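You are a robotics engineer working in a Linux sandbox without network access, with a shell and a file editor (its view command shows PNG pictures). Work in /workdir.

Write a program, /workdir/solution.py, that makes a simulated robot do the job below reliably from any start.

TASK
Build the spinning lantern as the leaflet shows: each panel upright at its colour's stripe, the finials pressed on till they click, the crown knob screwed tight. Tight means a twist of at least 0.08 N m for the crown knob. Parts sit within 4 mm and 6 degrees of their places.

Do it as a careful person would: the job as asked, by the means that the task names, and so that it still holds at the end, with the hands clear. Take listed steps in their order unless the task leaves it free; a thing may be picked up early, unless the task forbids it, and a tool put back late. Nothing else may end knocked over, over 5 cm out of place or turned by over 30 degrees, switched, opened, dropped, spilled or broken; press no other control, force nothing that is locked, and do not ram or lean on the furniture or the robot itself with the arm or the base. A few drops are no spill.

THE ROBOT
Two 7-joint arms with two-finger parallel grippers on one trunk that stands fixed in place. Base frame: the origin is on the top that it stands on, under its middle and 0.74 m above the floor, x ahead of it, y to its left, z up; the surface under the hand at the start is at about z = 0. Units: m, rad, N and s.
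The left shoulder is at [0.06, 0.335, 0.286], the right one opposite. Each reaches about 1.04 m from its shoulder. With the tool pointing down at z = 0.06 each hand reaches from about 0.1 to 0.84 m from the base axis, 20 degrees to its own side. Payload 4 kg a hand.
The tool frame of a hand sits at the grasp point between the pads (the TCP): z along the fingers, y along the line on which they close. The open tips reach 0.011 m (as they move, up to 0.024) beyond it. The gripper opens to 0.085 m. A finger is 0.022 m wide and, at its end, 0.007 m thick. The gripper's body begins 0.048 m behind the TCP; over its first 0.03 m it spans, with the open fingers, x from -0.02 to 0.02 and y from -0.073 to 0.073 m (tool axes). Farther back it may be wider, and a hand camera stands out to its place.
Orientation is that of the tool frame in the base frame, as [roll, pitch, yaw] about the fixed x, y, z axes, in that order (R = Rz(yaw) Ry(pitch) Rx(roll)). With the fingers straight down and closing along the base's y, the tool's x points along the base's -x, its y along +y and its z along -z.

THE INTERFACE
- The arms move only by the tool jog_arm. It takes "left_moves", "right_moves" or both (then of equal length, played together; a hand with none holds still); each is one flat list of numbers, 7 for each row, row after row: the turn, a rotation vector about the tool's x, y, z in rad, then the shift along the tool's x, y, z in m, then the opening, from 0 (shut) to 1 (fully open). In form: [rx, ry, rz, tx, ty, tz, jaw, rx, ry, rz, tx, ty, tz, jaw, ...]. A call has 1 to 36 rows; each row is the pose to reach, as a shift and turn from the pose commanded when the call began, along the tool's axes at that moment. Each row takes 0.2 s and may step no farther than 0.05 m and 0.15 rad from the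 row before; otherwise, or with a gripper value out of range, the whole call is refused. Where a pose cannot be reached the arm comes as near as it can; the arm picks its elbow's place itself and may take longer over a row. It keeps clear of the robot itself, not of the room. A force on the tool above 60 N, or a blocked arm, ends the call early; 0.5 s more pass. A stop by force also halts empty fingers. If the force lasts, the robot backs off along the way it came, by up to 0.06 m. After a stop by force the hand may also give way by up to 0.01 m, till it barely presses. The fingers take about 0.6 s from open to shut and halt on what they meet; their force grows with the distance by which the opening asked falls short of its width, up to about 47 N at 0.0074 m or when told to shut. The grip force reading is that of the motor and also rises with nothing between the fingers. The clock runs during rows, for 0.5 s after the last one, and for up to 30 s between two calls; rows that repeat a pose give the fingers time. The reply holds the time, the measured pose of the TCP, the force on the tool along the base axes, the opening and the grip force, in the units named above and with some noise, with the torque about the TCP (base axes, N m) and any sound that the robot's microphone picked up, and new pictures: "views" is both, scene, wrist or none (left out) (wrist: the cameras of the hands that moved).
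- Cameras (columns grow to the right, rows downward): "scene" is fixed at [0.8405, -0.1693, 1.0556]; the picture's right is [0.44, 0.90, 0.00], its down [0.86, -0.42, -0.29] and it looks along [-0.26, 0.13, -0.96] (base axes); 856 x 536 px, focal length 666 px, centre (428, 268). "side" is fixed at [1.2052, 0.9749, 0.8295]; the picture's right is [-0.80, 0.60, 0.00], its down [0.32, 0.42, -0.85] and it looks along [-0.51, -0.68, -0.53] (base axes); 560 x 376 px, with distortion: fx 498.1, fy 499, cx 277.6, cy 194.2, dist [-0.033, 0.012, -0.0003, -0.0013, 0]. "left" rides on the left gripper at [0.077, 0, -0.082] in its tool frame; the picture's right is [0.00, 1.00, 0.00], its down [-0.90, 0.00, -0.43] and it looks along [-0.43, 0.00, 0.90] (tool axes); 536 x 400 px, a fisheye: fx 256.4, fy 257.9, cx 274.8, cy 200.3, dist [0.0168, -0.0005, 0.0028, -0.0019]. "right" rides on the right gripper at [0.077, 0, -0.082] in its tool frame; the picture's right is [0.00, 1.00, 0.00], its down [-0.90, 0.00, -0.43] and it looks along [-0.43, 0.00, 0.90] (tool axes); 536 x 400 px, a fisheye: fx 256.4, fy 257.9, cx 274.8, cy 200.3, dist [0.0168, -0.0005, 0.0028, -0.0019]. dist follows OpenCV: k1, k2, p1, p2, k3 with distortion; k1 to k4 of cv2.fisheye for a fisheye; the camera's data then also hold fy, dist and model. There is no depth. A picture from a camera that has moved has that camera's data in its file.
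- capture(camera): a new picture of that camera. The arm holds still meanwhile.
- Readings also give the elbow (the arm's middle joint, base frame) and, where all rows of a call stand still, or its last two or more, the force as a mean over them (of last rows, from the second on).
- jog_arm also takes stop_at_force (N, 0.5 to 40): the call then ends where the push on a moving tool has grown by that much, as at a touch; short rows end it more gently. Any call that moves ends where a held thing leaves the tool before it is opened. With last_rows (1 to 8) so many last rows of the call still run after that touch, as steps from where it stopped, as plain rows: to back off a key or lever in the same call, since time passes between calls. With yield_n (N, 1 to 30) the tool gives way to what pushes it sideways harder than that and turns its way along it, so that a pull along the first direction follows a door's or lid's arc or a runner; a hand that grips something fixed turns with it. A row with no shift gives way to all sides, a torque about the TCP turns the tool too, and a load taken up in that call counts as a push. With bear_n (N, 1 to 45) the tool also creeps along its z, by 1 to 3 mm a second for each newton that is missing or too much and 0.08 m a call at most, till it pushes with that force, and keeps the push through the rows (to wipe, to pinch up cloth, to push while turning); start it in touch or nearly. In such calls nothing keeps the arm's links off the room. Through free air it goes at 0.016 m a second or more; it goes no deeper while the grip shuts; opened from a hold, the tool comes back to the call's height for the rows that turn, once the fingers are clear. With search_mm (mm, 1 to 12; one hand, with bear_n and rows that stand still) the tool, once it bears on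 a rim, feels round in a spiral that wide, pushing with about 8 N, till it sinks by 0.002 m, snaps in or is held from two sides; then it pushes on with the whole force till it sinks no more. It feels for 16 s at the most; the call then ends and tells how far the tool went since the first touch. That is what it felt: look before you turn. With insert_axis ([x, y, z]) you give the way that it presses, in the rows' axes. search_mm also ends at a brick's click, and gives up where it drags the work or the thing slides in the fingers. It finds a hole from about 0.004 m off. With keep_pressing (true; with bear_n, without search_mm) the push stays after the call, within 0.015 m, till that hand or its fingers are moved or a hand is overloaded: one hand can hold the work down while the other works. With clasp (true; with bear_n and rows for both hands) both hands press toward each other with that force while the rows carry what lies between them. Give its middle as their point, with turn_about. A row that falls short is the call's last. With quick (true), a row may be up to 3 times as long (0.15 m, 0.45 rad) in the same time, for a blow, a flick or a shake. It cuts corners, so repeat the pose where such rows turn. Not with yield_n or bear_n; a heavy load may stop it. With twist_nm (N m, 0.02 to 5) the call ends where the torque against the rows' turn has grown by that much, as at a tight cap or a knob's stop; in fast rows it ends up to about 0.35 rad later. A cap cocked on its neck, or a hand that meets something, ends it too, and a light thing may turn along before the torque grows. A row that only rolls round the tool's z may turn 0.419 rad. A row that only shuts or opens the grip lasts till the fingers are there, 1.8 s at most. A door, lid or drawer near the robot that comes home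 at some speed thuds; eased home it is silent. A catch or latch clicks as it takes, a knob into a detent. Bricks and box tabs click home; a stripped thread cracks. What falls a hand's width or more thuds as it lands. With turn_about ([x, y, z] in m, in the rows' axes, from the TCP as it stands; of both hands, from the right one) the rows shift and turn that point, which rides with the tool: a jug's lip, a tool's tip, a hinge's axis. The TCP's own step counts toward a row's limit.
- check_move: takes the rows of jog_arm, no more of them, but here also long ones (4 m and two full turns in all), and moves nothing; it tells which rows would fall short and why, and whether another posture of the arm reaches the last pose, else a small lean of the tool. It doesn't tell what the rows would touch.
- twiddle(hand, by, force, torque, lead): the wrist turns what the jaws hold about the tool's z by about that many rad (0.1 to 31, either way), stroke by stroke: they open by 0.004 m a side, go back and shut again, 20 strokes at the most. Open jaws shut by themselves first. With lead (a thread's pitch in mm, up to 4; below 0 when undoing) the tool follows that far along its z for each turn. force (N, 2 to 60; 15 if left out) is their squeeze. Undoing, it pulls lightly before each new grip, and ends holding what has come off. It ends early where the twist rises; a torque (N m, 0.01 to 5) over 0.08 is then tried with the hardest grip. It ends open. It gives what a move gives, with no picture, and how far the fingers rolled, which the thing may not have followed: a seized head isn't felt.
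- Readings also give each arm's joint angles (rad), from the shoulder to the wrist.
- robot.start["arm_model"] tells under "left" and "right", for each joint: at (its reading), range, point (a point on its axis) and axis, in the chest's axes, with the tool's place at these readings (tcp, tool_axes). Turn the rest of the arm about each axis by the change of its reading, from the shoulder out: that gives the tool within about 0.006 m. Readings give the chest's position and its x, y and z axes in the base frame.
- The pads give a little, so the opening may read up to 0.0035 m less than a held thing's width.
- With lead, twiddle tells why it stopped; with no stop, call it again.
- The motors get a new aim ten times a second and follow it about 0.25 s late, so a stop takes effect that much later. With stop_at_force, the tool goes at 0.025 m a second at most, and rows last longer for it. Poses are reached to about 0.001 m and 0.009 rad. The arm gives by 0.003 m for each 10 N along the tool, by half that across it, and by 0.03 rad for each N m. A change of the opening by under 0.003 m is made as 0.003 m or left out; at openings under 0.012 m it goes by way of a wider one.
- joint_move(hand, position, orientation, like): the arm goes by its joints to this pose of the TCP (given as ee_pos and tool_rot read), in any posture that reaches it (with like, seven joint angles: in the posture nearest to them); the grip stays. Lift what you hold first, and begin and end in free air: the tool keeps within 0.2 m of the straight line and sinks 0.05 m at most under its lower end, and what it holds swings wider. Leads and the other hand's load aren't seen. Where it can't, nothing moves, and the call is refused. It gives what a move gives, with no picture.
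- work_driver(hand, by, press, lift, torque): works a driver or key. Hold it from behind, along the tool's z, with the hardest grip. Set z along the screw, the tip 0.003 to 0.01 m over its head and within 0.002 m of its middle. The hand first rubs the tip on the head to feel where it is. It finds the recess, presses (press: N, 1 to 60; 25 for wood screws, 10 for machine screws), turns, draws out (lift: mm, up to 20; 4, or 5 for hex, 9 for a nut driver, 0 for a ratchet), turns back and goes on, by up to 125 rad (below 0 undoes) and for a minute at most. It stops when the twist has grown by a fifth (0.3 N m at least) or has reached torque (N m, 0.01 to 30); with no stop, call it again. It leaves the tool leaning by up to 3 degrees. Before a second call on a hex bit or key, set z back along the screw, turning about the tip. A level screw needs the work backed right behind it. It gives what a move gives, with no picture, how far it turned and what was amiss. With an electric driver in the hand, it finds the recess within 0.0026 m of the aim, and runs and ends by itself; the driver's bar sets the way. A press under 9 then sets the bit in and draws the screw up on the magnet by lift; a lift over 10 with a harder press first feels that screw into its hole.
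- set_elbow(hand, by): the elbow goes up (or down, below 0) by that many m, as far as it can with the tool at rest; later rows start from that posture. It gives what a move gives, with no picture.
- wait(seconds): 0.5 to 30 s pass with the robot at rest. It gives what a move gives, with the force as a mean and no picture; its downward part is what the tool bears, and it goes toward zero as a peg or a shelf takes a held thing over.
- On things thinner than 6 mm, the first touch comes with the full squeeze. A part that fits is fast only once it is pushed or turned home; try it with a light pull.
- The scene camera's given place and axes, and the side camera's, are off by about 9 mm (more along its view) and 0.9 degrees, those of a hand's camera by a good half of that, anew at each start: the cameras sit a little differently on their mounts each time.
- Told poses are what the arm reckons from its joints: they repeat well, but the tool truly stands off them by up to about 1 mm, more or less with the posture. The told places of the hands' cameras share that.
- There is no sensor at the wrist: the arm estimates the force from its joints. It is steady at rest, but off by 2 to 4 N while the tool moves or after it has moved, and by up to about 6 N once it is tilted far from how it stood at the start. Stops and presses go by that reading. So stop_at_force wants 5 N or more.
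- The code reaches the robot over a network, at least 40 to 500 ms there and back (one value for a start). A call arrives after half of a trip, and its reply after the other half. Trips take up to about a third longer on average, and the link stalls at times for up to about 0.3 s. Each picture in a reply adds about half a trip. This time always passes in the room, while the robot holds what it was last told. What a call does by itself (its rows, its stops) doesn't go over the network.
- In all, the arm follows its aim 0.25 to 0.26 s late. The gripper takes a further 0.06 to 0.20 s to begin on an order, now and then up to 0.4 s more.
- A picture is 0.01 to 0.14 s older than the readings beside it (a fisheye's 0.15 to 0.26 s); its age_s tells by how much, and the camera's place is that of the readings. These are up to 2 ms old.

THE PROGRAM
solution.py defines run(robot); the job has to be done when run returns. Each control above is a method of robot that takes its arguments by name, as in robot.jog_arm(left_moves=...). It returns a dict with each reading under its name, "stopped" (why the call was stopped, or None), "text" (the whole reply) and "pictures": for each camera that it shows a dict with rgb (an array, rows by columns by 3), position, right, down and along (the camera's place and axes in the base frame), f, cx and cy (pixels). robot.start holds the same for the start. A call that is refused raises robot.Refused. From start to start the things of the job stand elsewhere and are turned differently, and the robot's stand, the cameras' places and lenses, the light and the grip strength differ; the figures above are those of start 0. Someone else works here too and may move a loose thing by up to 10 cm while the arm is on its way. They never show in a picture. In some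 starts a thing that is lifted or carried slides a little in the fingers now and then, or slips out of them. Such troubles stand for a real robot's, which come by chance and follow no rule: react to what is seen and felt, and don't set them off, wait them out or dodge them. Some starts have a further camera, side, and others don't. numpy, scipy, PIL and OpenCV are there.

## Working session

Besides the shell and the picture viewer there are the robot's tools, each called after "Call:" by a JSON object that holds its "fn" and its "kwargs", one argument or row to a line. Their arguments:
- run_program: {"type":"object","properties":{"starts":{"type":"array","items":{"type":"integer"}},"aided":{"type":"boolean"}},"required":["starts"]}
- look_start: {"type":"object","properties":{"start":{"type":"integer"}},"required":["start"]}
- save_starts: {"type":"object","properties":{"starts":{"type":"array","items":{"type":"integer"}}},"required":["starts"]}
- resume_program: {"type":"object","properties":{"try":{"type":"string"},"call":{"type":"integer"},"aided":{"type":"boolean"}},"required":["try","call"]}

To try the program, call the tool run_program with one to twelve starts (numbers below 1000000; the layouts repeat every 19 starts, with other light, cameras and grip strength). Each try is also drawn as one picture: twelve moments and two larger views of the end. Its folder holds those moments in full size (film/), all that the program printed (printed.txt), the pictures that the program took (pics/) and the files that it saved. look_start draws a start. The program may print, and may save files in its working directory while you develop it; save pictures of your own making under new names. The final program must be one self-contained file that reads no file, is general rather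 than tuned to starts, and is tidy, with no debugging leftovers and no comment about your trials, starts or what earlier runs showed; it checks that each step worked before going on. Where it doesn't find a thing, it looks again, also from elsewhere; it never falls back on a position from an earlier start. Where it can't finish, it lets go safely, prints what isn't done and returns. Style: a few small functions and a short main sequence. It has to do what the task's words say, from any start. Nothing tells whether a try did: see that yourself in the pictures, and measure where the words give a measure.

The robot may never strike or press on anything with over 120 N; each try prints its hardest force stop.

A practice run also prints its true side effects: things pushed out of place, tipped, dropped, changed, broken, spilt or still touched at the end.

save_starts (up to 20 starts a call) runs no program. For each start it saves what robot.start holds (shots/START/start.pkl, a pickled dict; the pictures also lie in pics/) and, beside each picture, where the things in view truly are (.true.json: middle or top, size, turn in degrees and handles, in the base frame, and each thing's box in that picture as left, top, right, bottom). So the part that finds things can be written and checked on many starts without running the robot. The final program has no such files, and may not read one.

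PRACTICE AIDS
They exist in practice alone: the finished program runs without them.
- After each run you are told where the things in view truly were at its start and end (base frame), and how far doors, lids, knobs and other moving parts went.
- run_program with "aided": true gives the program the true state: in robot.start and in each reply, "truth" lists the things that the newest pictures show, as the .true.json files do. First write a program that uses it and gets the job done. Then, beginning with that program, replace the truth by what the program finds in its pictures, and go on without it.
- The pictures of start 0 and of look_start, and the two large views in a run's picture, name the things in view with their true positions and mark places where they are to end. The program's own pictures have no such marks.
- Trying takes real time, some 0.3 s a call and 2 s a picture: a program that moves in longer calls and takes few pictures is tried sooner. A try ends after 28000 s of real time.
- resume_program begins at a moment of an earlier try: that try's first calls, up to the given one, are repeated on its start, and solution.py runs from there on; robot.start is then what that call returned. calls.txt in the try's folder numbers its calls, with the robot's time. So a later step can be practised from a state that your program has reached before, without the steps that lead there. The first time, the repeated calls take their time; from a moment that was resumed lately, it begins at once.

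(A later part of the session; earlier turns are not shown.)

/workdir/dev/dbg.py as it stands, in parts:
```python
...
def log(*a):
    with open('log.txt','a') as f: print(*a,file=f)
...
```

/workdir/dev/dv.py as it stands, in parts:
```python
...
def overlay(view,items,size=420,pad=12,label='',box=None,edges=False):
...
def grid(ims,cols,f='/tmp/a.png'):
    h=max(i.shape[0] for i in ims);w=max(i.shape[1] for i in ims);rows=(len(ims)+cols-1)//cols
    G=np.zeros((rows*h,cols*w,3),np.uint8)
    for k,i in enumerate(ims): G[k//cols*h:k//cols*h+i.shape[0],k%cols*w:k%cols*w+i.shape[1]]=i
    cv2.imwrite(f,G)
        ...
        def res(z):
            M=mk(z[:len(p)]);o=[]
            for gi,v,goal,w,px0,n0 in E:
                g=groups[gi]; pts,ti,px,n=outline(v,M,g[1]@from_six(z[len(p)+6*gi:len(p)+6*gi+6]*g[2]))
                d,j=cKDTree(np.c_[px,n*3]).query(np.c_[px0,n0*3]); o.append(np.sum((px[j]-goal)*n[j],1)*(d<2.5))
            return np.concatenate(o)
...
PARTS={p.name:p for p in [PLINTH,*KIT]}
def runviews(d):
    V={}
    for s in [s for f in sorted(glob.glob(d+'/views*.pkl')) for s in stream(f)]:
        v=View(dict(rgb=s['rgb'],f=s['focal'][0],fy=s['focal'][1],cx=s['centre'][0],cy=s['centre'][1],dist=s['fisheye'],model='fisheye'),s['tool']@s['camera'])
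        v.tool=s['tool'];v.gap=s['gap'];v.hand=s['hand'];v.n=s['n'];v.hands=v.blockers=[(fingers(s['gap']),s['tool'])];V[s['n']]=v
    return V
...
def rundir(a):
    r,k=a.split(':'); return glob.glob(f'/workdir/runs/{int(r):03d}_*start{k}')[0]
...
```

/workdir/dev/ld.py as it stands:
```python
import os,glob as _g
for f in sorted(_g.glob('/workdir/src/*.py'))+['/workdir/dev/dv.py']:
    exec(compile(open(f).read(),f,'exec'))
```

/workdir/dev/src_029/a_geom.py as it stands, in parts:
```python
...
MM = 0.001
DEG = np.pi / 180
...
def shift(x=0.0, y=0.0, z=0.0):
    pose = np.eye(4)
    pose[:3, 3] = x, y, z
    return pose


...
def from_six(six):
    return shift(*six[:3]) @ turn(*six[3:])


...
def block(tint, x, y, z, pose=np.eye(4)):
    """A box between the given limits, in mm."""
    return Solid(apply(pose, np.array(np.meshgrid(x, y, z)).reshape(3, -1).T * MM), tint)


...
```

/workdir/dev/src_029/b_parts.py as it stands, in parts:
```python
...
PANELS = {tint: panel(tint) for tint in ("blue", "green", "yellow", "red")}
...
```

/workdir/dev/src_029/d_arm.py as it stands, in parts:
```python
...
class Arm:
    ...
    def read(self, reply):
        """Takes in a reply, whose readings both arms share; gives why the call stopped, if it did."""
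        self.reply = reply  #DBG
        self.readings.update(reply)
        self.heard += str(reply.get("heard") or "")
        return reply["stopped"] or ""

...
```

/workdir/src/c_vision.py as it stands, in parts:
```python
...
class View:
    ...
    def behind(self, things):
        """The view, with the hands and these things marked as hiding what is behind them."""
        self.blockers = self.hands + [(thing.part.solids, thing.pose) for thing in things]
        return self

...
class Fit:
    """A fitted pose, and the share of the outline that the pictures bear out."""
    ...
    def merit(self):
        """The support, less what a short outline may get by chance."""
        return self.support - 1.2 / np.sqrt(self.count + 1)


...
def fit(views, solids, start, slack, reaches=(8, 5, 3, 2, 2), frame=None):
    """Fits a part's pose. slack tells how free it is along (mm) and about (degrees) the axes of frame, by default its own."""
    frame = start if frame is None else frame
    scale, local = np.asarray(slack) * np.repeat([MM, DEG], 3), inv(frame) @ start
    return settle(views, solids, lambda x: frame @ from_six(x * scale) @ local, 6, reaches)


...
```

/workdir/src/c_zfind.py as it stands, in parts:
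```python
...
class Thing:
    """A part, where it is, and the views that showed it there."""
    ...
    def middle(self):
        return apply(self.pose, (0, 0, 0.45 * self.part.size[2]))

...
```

```bash
cd /workdir; grep -v "review\|lantern" runs/031_start83/log.txt | grep -v "^    [lr] #.*play[0-9]*  t.*tw [-0-9.]*  $" | sed 's/ grip \[.*\] at / at /; s/q6 .* tw [-0-9.]*//; s/err \[[^]]*\]//' | cut -c1-190 | tr '\n' '~' | sed 's/~  view / v/g' | tr '~' '\n' | head -70
```

```text
STEP 11 yellow panel call 259 cpu 1 wall 855
PICK yellow panel right cost 1.06 at [587.7 -273.3 8.0 | -0.0 -2.0 -0.2] goal [584.2 39.6 25.8 | -0.1 0.1 157.0]
    r #264 ELBOW 0.37 -> 0.30 t 576.0 p [ 0.5847 -0.2524  0.1675]  gap 0.015 0.1 F [0.  1.1 0.7]    v70 right
  fit sight yellow panel v70 sup 0.92/179 d [-1.7 0.3 0.0 | 0.7 0.8 -0.1] at [586.0 -272.9 8.0 | 0.7 -1.2 -0.3]
  fit both yellow panel v70 sup 0.92/179 d [-2.3 0.8 0.1 | 1.0 1.1 -0.1] at [585.4 -272.4 8.0 | 1.0 -0.9 -0.3]
    r #267 ELBOW 0.30 -> 0.17 t 579.2 p [ 0.5832 -0.2528  0.1581]  gap 0.015 0.0 F [-0.1  0.9  1.9]   
    r #268 play13 {'stop_at_force': 8} t 582.6 p [ 0.584  -0.2526  0.0932]  gap 0.015 0.0 F [ 0.  -1.2  3.7]   
    r #273 play14  t 595.2 p [ 0.5627 -0.0177  0.2829]  gap 0.0 28.4 F [-1.5 -0.8  2.8]  stopped in row 11 (right hand): the held thing left the tool; the commanded pose is now the measured 
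SLIP yellow panel [562.7 -17.7 282.9 | 153.1 94.5 0.0] v71 right v72 left
  fit placed yellow panel v71 sup 0.55/135 d [7.0 -0.0 -0.0 | -0.0 0.6 -0.5] at [590.9 36.8 25.9 | 0.0 0.6 -23.5]
  fit placed yellow panel v72 sup 0.55/135 d [7.0 -0.0 -0.0 | -0.0 0.6 -0.5] at [590.9 36.8 25.9 | 0.0 0.6 -23.5]
    r #278 ELBOW -0.30 -> -0.03 t 601.4 p [ 0.6072 -0.0401  0.293 ]  gap 0.015 0.1 F [0.2 0.9 2. ]    v73 right v74 left
  fit placed yellow panel v73 sup 0.09/105 d [0.2 -0.1 0.1 | 0.2 0.2 1.2] at [584.8 39.5 25.9 | 0.2 0.1 -21.8]
  fit placed yellow panel v74 sup 0.09/105 d [0.2 -0.1 0.1 | 0.2 0.2 1.2] at [584.8 39.5 25.9 | 0.2 0.1 -21.8] v75 right v76 left
  fit placed yellow panel v75 sup 0.56/98 d [6.2 -0.3 0.7 | 0.4 -3.1 0.0] at [589.7 36.9 26.7 | -0.3 -3.1 -22.9]
  fit placed yellow panel v76 sup 0.56/98 d [6.2 -0.3 0.7 | 0.4 -3.1 0.0] at [589.7 36.9 26.7 | -0.3 -3.1 -22.9]
  ! not confirmed v77 right v78 right v79 right
   tumbled? yellow panel [639.5 -29.9 88.4 | -158.2 -83.9 -13.6] 0.76 0.50/273
   tumbled? yellow panel [653.1 -12.0 132.9 | 59.1 -21.8 29.8] 0.75 0.36/263
   tumbled? yellow panel [549.7 55.9 112.2 | -62.4 -119.0 -7.0] 0.72 0.57/37 v80 right v81 right v82 right v83 right
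   tumbled? yellow panel [591.9 -27.8 4.6 | 22.9 86.1 -30.6] 0.77 0.60/475
   tumbled? yellow panel [665.7 59.4 140.8 | -46.5 102.7 97.3] 0.68 0.46/57
   tumbled? yellow panel [622.3 21.1 191.6 | 97.5 58.2 119.9] 0.65 0.61/69 v84 left v85 left v86 left v87 left
   tumbled? yellow panel [644.0 -36.0 -15.9 | -35.8 -23.6 -120.1] 0.66 0.41/104
   tumbled? yellow panel [596.9 -5.5 21.8 | 104.3 -25.8 105.7] 0.70 0.69/155
found yellow panel [596.9 -5.5 21.8 | 104.3 -25.8 105.7] 0
PICK yellow panel left cost 4.44 at [596.9 -5.5 21.8 | 104.3 -25.8 105.7] goal False v88 left
  fit sight yellow panel v88 sup 0.04/242 d [0.2 -0.6 -2.7 | -2.2 -0.3 -0.1] at [595.1 -3.4 21.8 | 103.1 -27.7 104.2]
  ! not sighted or grabbed v89 right v90 right v91 right
   tumbled? yellow panel [592.3 -28.0 6.4 | 105.1 -27.9 106.7] 0.81 0.80/492
found yellow panel [592.3 -28.0 6.4 | 105.1 -27.9 106.7] 0
PICK yellow panel right cost 22.12 at [592.3 -28.0 5.4 | 105.1 -27.9 106.7] goal False
DRAG right cost 12.02 [  0. -50.   0.]
    r #318 play18 {'stop_at_force': 6} t 777.9 p [ 0.6313 -0.0545  0.0322]  gap 0.0 28.2 F [-0.1 -0.2  2.7]  TOUCH row 17 {'stopped in row 17 (right hand)': "the force on the tool changed by
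    r #319 play10 {'bear_n': 6} t 780.7 p [ 0.6329 -0.1078  0.0328]  gap 0.0 29.0 F [0.  6.2 6.1]    v92 right v93 right v94 right
   tumbled? yellow panel [601.5 -67.6 6.2 | 102.1 -31.6 102.7] 0.73 0.57/497
   tumbled? yellow panel [601.5 -67.6 6.2 | 102.1 -31.6 102.8] 0.68 0.56/497
   tumbled? yellow panel [601.5 -67.6 6.2 | 102.2 -31.8 102.8] 0.62 0.56/497 v95 right v96 right v97 right v98 right
   tumbled? yellow panel [595.6 -74.2 5.8 | 26.7 85.3 -35.1] 0.72 0.57/548
   tumbled? yellow panel [573.7 116.6 104.8 | -13.9 -123.6 46.5] 0.60 0.45/39
   tumbled? yellow panel [656.5 71.8 105.7 | -42.2 -48.6 -95.3] 0.60 0.69/62 v99 left v100 left v101 left v102 left
   tumbled? yellow panel [633.4 -63.1 75.6 | -81.4 -48.3 -106.9] 0.60 0.35/178
   tumbled? yellow panel [710.0 38.7 157.4 | -72.4 -65.3 65.7] 0.70 0.41/193
   tumbled? yellow panel [600.2 26.3 167.9 | -5.3 90.0 -21.1] 0.64 0.40/89 v103 right v104 right v105 right v106 right
   tumbled? yellow panel [595.8 -74.1 4.6 | 26.6 85.1 -35.3] 0.71 0.56/543
   tumbled? yellow panel [641.2 80.2 176.6 | -59.1 -101.3 -37.2] 0.62 0.75/64
   tumbled? yellow panel [610.7 30.0 198.3 | -39.6 80.5 2.2] 0.61 0.74/49 v107 left v108 left v109 left v110 left
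   tumbled? yellow panel [622.0 -86.1 55.6 | -86.5 -49.4 -104.5] 0.59 0.38/181
   tumbled? yellow panel [612.1 70.9 185.6 | 64.8 75.0 31.8] 0.69 0.42/113
   tumbled? yellow panel [662.9 39.9 138.6 | 77.3 63.8 -71.6] 0.63 0.36/82
TROUBLE no yellow panel was found
END wall 1870
```

View /workdir/runs/031_start83/film.png

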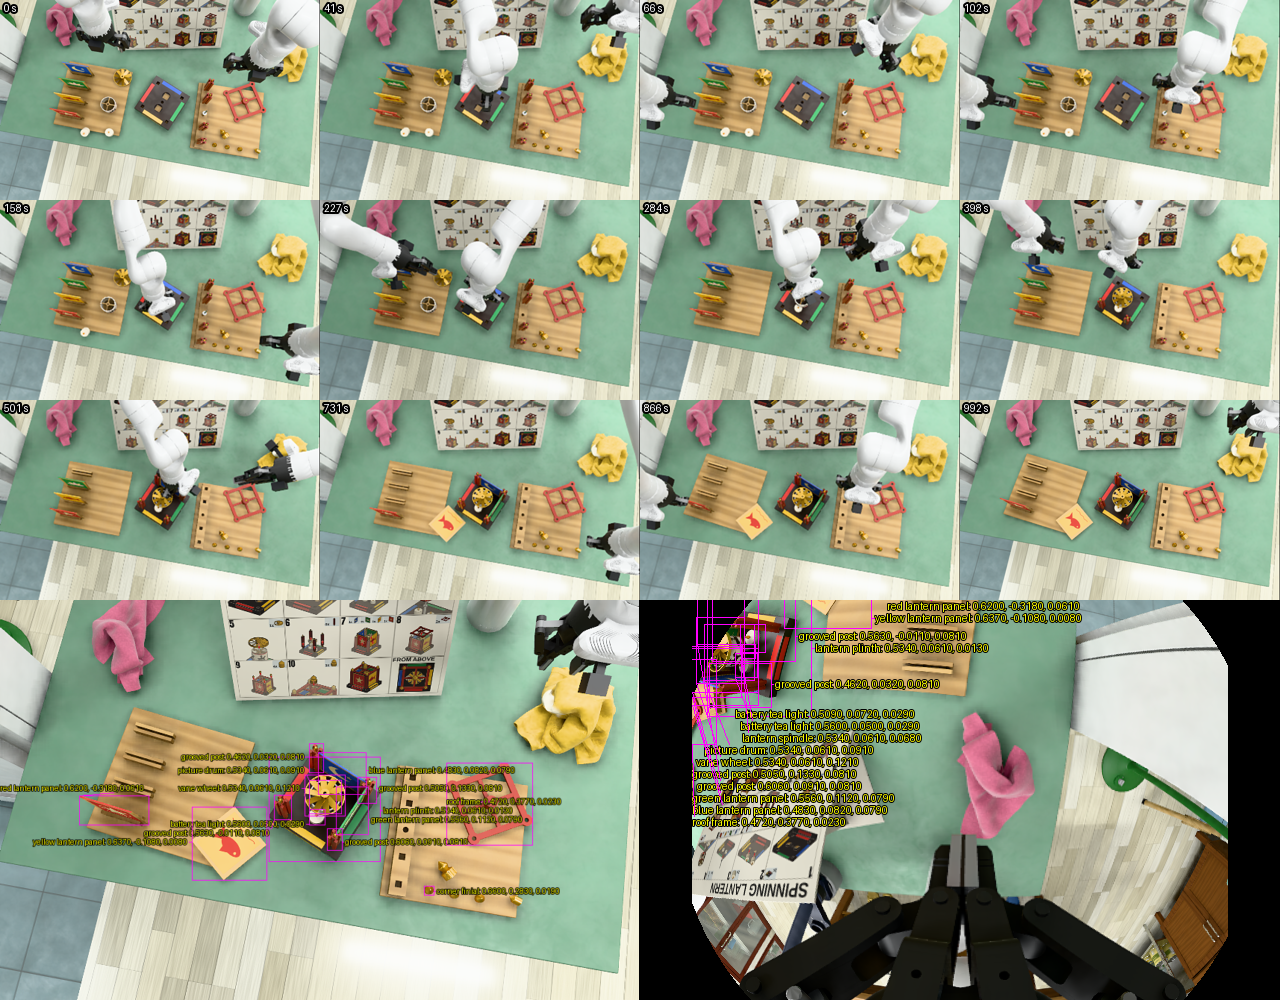

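```bash
cd /workdir; cat > /tmp/g1.py <<'E'
exec(open('/workdir/dev/ld.py').read())
d=rundir('31:83'); V=runviews(d); P=PANELS['yellow']
def p6(*a): return from_six(np.r_[np.array(a[:3])*MM,np.array(a[3:])*DEG])
ims=[]
for n,pose in ((92,p6(601.5,-67.6,6.2,102.1,-31.6,102.7)),(94,p6(601.5,-67.6,6.2,102.1,-31.6,102.7)),(95,p6(595.6,-74.2,5.8,26.7,85.3,-35.1)),(79,p6(592.3,-28.0,6.4,105.1,-27.9,106.7))):
    v=V[n]; v.behind([]); ims.append(overlay(v,[(P.solids,pose)],size=400,pad=30,label=str(n)))
grid(ims,4)
E
python3 /tmp/g1.py
```

```text
(no output)
```

View /tmp/a.png

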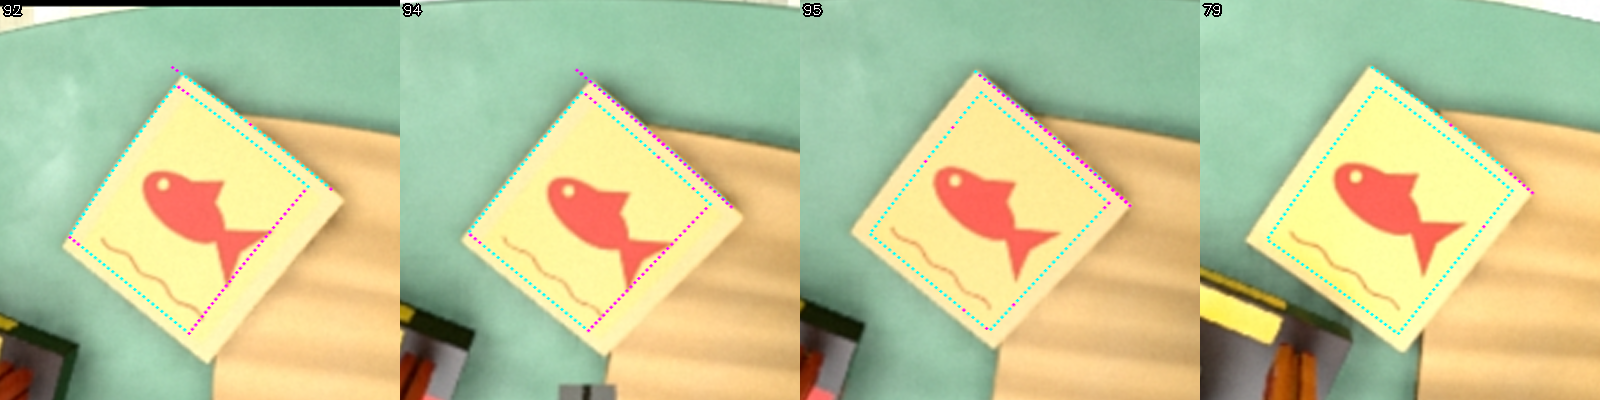

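```bash
cd /workdir; cat > /tmp/h1.py <<'E'
exec(open('/workdir/dev/ld.py').read())
import re,zlib
def p6(a): return from_six(np.r_[np.array(a[:3])*MM,np.array(a[3:])*DEG])
num=lambda s:[float(x) for x in re.findall(r'-?\d+\.\d+',s)]
def framed(P): return P.solids[:2]+[block('steel',(-1.5,1.5),(-49,49),(0,105))]
cases=[]
for d in sorted(glob.glob('runs/01[789]_*')+glob.glob('runs/02[0-9]_*')+glob.glob('runs/03[01]_*')):
    L=open(d+'/log.txt').read().split('\n'); ns=[]; fresh=True; seen=[]
    for i,l in enumerate(L):
        if l.startswith('  view'):
            if fresh: ns=[]; fresh=False
            ns.append((int(l.split()[1]),l.split()[2]))
        elif 'tumbled?' in l and 'panel' in l:
            fresh=True; a=num(l); vs=[n for n,h in ns[-4:] if h==ns[-1][1]]; P=PANELS[l.split()[1]]; pose=p6(a[:6]); m=Thing(P,pose).middle
            if sum(np.linalg.norm(m-s)<.01 for s in seen)<2: cases.append((d,vs,P,pose,a[6],a[7],int(l.split('/')[-1]))); seen.append(m)
print(len(cases)); last=None; out=[]
for d,vs,P,pose,score,sup,cnt in cases:
    if cnt<100: continue
    if d!=last:
        V=runviews(d); last=d; sf=sorted(glob.glob(d+'/state*.pkz'))
        D=pickle.loads(zlib.decompress(open(sf[-1] if 'start90' not in d and 'start83' not in d else d+'/state11.pkz','rb').read())) if sf else dict(things=[])
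    known=[Thing(PARTS[n],p) for n,p in D['things'] if n!=P.name and (n=='plinth' or n=='post')]
    views=[V[n].behind(known) for n in vs]; mid=shift(*Thing(P,pose).middle); res=[]
    for solids in (P.solids,framed(P)):
        fits=[fit(views,solids,pose@shift(0,y*MM,z*MM),(8,)*6,(6,4,3,2,2),mid) for y,z in ((0,0),(8,0),(-8,0),(0,7),(0,-7))]
        res.append(max(fits,key=Fit.merit))
    out.append((res[1].merit(),'%s %s %.2f | %.2f/%d > %.2f/%d z%.0f d%.0f'%(d[5:8],P.name[0],score,res[0].merit(),res[0].count,res[1].merit(),res[1].count,Thing(P,res[1].pose).middle[2]*1e3,np.linalg.norm(Thing(P,res[1].pose).middle-Thing(P,res[0].pose).middle)*1e3)))
o=[t for _,t in sorted(out)]
for i in range(0,len(o),3): print('    '.join(o[i:i+3]))
E
time python3 /tmp/h1.py
```

```text
181
017 b 0.08 | -0.03/170 > 0.02/153 z161 d3    017 b 0.10 | 0.02/108 > 0.03/190 z69 d4    017 b 0.01 | -0.07/109 > 0.03/153 z183 d4
017 b 0.12 | 0.04/106 > 0.04/179 z53 d6    017 b 0.06 | -0.01/190 > 0.04/303 z174 d12    017 b 0.00 | 0.03/113 > 0.09/235 z183 d4
017 b 0.13 | 0.06/322 > 0.12/481 z167 d8    026 y 0.53 | 0.08/678 > 0.12/887 z134 d0    017 b 0.37 | 0.07/277 > 0.13/501 z171 d2
017 b 0.07 | 0.10/430 > 0.13/815 z203 d11    017 b 0.01 | 0.05/111 > 0.13/205 z-14 d8    017 b 0.18 | 0.07/273 > 0.13/569 z91 d10
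026 y 0.19 | 0.14/739 > 0.13/1209 z173 d19    017 b 0.12 | 0.12/374 > 0.13/648 z166 d3    017 b 0.17 | 0.13/452 > 0.13/570 z99 d10
017 b 0.03 | -0.00/117 > 0.14/121 z188 d3    017 b 0.02 | 0.08/118 > 0.14/180 z203 d1    017 b 0.35 | 0.12/397 > 0.15/723 z173 d1
017 b 0.01 | 0.02/206 > 0.15/342 z65 d17    017 b 0.61 | 0.17/476 > 0.16/792 z97 d3    017 b 0.35 | 0.09/449 > 0.17/542 z174 d1
029 y 0.59 | 0.15/286 > 0.17/481 z56 d7    017 g 0.09 | 0.12/565 > 0.17/944 z195 d5    017 g 0.30 | 0.14/489 > 0.18/634 z119 d9
019 r 0.12 | 0.15/195 > 0.18/350 z174 d18    017 b 0.51 | 0.13/234 > 0.18/412 z42 d6    029 y 0.60 | 0.28/431 > 0.18/716 z43 d5
019 r 0.34 | 0.20/473 > 0.19/816 z118 d9    017 b 0.02 | 0.13/195 > 0.19/411 z170 d6    019 r 0.11 | 0.16/203 > 0.19/316 z208 d10
030 y 0.43 | 0.09/601 > 0.19/751 z6 d10    017 b 0.51 | 0.16/209 > 0.19/379 z36 d8    019 r 0.04 | 0.18/326 > 0.20/589 z180 d14
017 b 0.03 | 0.23/247 > 0.20/391 z60 d8    019 r 0.09 | 0.13/284 > 0.20/402 z134 d3    017 b 0.00 | 0.13/96 > 0.21/200 z209 d2
029 y 0.76 | 0.28/310 > 0.21/622 z185 d7    026 y 0.67 | 0.25/128 > 0.21/229 z188 d2    017 b 0.39 | 0.18/562 > 0.21/855 z100 d3
030 y 0.60 | 0.21/402 > 0.21/573 z146 d10    019 r 0.08 | 0.14/204 > 0.22/344 z76 d10    017 b 0.34 | 0.13/366 > 0.22/502 z122 d10
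031 y 0.76 | 0.46/253 > 0.22/393 z41 d2    019 r 0.10 | 0.12/262 > 0.22/456 z173 d15    017 b 0.02 | 0.12/135 > 0.22/222 z154 d7
029 y 0.73 | 0.20/253 > 0.23/323 z53 d0    026 y 0.59 | 0.22/244 > 0.23/373 z109 d14    029 y 0.54 | 0.28/589 > 0.24/923 z168 d12
029 y 0.56 | 0.25/607 > 0.24/1023 z156 d1    019 r 0.22 | 0.15/366 > 0.25/509 z130 d10    017 b 0.09 | 0.16/145 > 0.25/266 z134 d22
017 g 0.66 | 0.29/267 > 0.25/416 z36 d4    031 y 0.66 | 0.37/106 > 0.25/193 z26 d5    019 r 0.12 | 0.36/321 > 0.27/514 z45 d11
031 y 0.75 | 0.29/264 > 0.27/495 z151 d4    031 y 0.69 | 0.31/112 > 0.28/198 z174 d11    017 b 0.31 | 0.23/559 > 0.28/924 z76 d8
026 y 0.63 | 0.25/214 > 0.28/348 z98 d13    029 y 0.64 | 0.29/168 > 0.28/290 z135 d1    019 r 0.13 | 0.29/181 > 0.29/326 z12 d3
019 r 0.13 | 0.29/181 > 0.29/334 z14 d2    019 r 0.28 | 0.27/180 > 0.29/317 z79 d3    019 r 0.32 | 0.27/177 > 0.29/317 z81 d1
031 y 0.70 | 0.32/193 > 0.30/252 z164 d7    029 y 0.68 | 0.26/135 > 0.30/280 z105 d14    017 b 0.64 | 0.22/112 > 0.31/167 z136 d3
017 b 0.06 | 0.17/170 > 0.31/251 z133 d8    031 y 0.60 | 0.31/174 > 0.32/234 z79 d1    029 y 0.78 | 0.29/500 > 0.32/874 z36 d8
019 r 0.79 | 0.30/324 > 0.32/527 z26 d2    019 r 0.22 | 0.34/206 > 0.33/381 z62 d2    019 r 0.11 | 0.43/213 > 0.33/363 z187 d12
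030 y 0.55 | 0.45/377 > 0.34/609 z43 d10    019 r 0.22 | 0.32/260 > 0.34/430 z66 d4    017 b 0.64 | 0.38/631 > 0.35/971 z41 d13
029 y 0.61 | 0.51/117 > 0.35/176 z181 d15    029 y 0.55 | 0.32/386 > 0.35/674 z32 d10    017 b 0.62 | 0.39/632 > 0.35/970 z43 d10
019 r 0.73 | 0.23/209 > 0.36/223 z13 d7    026 y 0.62 | 0.59/105 > 0.37/161 z180 d9    031 y 0.59 | 0.36/176 > 0.40/225 z47 d15
026 y 0.66 | 0.48/102 > 0.42/170 z133 d10    019 r 0.71 | 0.43/103 > 0.43/212 z27 d10    017 b 0.84 | 0.74/612 > 0.52/839 z39 d10
029 y 0.77 | 0.48/435 > 0.54/728 z10 d1    017 g 0.66 | 0.47/451 > 0.55/788 z21 d3    029 y 0.81 | 0.48/435 > 0.55/728 z10 d1
030 y 0.75 | 0.52/509 > 0.59/841 z10 d2    030 y 0.68 | 0.51/509 > 0.59/841 z10 d2    026 y 0.42 | 0.67/378 > 0.67/647 z10 d1
026 y 0.65 | 0.70/378 > 0.67/647 z10 d2    024 b 0.92 | 0.72/363 > 0.68/582 z51 d1    031 y 0.70 | 0.61/153 > 0.69/255 z7 d10
030 y 0.73 | 0.61/471 > 0.69/792 z9 d1    026 r 0.74 | 0.55/579 > 0.71/983 z23 d0    017 g 0.89 | 0.60/574 > 0.72/936 z27 d0
026 y 0.74 | 0.69/468 > 0.75/786 z10 d1    023 g 0.85 | 0.79/510 > 0.75/676 z38 d0    026 y 0.66 | 0.69/469 > 0.75/786 z10 d1
031 y 0.77 | 0.53/475 > 0.75/699 z8 d1    017 g 0.55 | 0.72/311 > 0.78/526 z16 d1    031 y 0.73 | 0.56/475 > 0.80/775 z9 d9
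031 y 0.68 | 0.55/475 > 0.80/775 z9 d9    017 g 0.84 | 0.73/532 > 0.80/903 z18 d1    017 g 0.92 | 0.73/387 > 0.85/664 z16 d2
021 r 0.90 | 0.92/366 > 0.85/650 z28 d1    031 y 0.81 | 0.75/492 > 0.86/768 z8 d0    026 r 0.72 | 0.73/671 > 0.87/1143 z22 d0
024 b 0.75 | 0.72/482 > 0.88/754 z10 d0    017 g 0.90 | 0.73/401 > 0.88/688 z15 d2    020 r 0.74 | 0.68/441 > 0.89/700 z9 d0
024 b 0.76 | 0.71/480 > 0.89/751 z9 d0    024 b 0.76 | 0.73/482 > 0.89/755 z10 d0    018 g 0.89 | 0.80/446 > 0.90/753 z19 d0
024 b 0.75 | 0.73/483 > 0.90/757 z11 d0    024 b 0.75 | 0.72/483 > 0.90/756 z10 d0    024 b 0.76 | 0.73/484 > 0.91/758 z9 d0
024 b 0.82 | 0.67/652 > 0.91/965 z10 d0    020 r 0.70 | 0.71/445 > 0.91/748 z8 d1    020 r 0.71 | 0.68/465 > 0.91/716 z9 d1
020 r 0.70 | 0.69/478 > 0.91/749 z9 d0    018 g 0.94 | 0.74/482 > 0.92/816 z17 d1    020 r 0.72 | 0.69/465 > 0.92/715 z9 d0
020 r 0.69 | 0.68/475 > 0.92/744 z9 d0    018 g 0.94 | 0.74/482 > 0.92/805 z17 d0    018 g 0.89 | 0.74/444 > 0.92/729 z18 d1
024 b 0.76 | 0.72/450 > 0.92/757 z9 d0    022 b 0.91 | 0.72/589 > 0.92/798 z30 d0    024 b 0.75 | 0.73/482 > 0.93/755 z9 d0
real	1m57.237s
user	1m55.044s
sys	0m1.866s
```

```bash
cd /workdir && wc -l src/*.py && cat dev/build.sh && cat /tmp/ed.py && cat /tmp/h1.py
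```

```text
  134 src/a_geom.py
   69 src/b_parts.py
  174 src/c_vision.py
  212 src/c_zfind.py
  171 src/d_arm.py
  271 src/e_bench.py
  252 src/f_plan.py
  515 src/g_job.py
 1798 total
#!/bin/bash
# usage: build.sh [extra files appended] ; build.sh final
cd /workdir
if [ "$1" = final ]; then cat src/*.py | grep -v '#DBG$' > solution.py; else cat src/*.py "$@" > solution.py; fi
python3 -m py_compile solution.py && wc -l solution.py
def sub(f,a,b,n=1):
    f='/workdir/'+f; s=open(f).read(); assert s.count(a)>=1,(f,a); assert n!=1 or s.count(a)==1,(f,a,s.count(a)); open(f,'w').write(s.replace(a,b))
def between(f,a,b,new):
    f='/workdir/'+f; s=open(f).read(); i=s.index(a); j=s.index(b,i+1) if b else len(s); open(f,'w').write(s[:i]+new+s[j:])
exec(open('/workdir/dev/ld.py').read())
import re,zlib
def p6(a): return from_six(np.r_[np.array(a[:3])*MM,np.array(a[3:])*DEG])
num=lambda s:[float(x) for x in re.findall(r'-?\d+\.\d+',s)]
def framed(P): return P.solids[:2]+[block('steel',(-1.5,1.5),(-49,49),(0,105))]
cases=[]
for d in sorted(glob.glob('runs/01[789]_*')+glob.glob('runs/02[0-9]_*')+glob.glob('runs/03[01]_*')):
    L=open(d+'/log.txt').read().split('\n'); ns=[]; fresh=True; seen=[]
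    for i,l in enumerate(L):
        if l.startswith('  view'):
            if fresh: ns=[]; fresh=False
            ns.append((int(l.split()[1]),l.split()[2]))
        elif 'tumbled?' in l and 'panel' in l:
            fresh=True; a=num(l); vs=[n for n,h in ns[-4:] if h==ns[-1][1]]; P=PANELS[l.split()[1]]; pose=p6(a[:6]); m=Thing(P,pose).middle
            if sum(np.linalg.norm(m-s)<.01 for s in seen)<2: cases.append((d,vs,P,pose,a[6],a[7],int(l.split('/')[-1]))); seen.append(m)
print(len(cases)); last=None; out=[]
for d,vs,P,pose,score,sup,cnt in cases:
    if cnt<100: continue
    if d!=last:
        V=runviews(d); last=d; sf=sorted(glob.glob(d+'/state*.pkz'))
        D=pickle.loads(zlib.decompress(open(sf[-1] if 'start90' not in d and 'start83' not in d else d+'/state11.pkz','rb').read())) if sf else dict(things=[])
    known=[Thing(PARTS[n],p) for n,p in D['things'] if n!=P.name and (n=='plinth' or n=='post')]
    views=[V[n].behind(known) for n in vs]; mid=shift(*Thing(P,pose).middle); res=[]
    for solids in (P.solids,framed(P)):
        fits=[fit(views,solids,pose@shift(0,y*MM,z*MM),(8,)*6,(6,4,3,2,2),mid) for y,z in ((0,0),(8,0),(-8,0),(0,7),(0,-7))]
        res.append(max(fits,key=Fit.merit))
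    out.append((res[1].merit(),'%s %s %.2f | %.2f/%d > %.2f/%d z%.0f d%.0f'%(d[5:8],P.name[0],score,res[0].merit(),res[0].count,res[1].merit(),res[1].count,Thing(P,res[1].pose).middle[2]*1e3,np.linalg.norm(Thing(P,res[1].pose).middle-Thing(P,res[0].pose).middle)*1e3)))
o=[t for _,t in sorted(out)]
for i in range(0,len(o),3): print('    '.join(o[i:i+3]))
12:10 added review (refit loose parts in look_for), watcher squint/facing, x prior .4 for racked, hold lost -> regrip. Test: resume 026_start69 367 (finial against knob), 026_start72 319 (panel swung 53 deg)
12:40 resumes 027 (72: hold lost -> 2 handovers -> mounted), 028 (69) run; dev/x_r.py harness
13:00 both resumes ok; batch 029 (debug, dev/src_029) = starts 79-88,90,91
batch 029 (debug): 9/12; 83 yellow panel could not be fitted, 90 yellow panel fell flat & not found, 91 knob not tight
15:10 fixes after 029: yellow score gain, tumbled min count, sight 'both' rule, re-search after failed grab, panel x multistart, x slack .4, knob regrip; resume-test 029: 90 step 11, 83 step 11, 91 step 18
```

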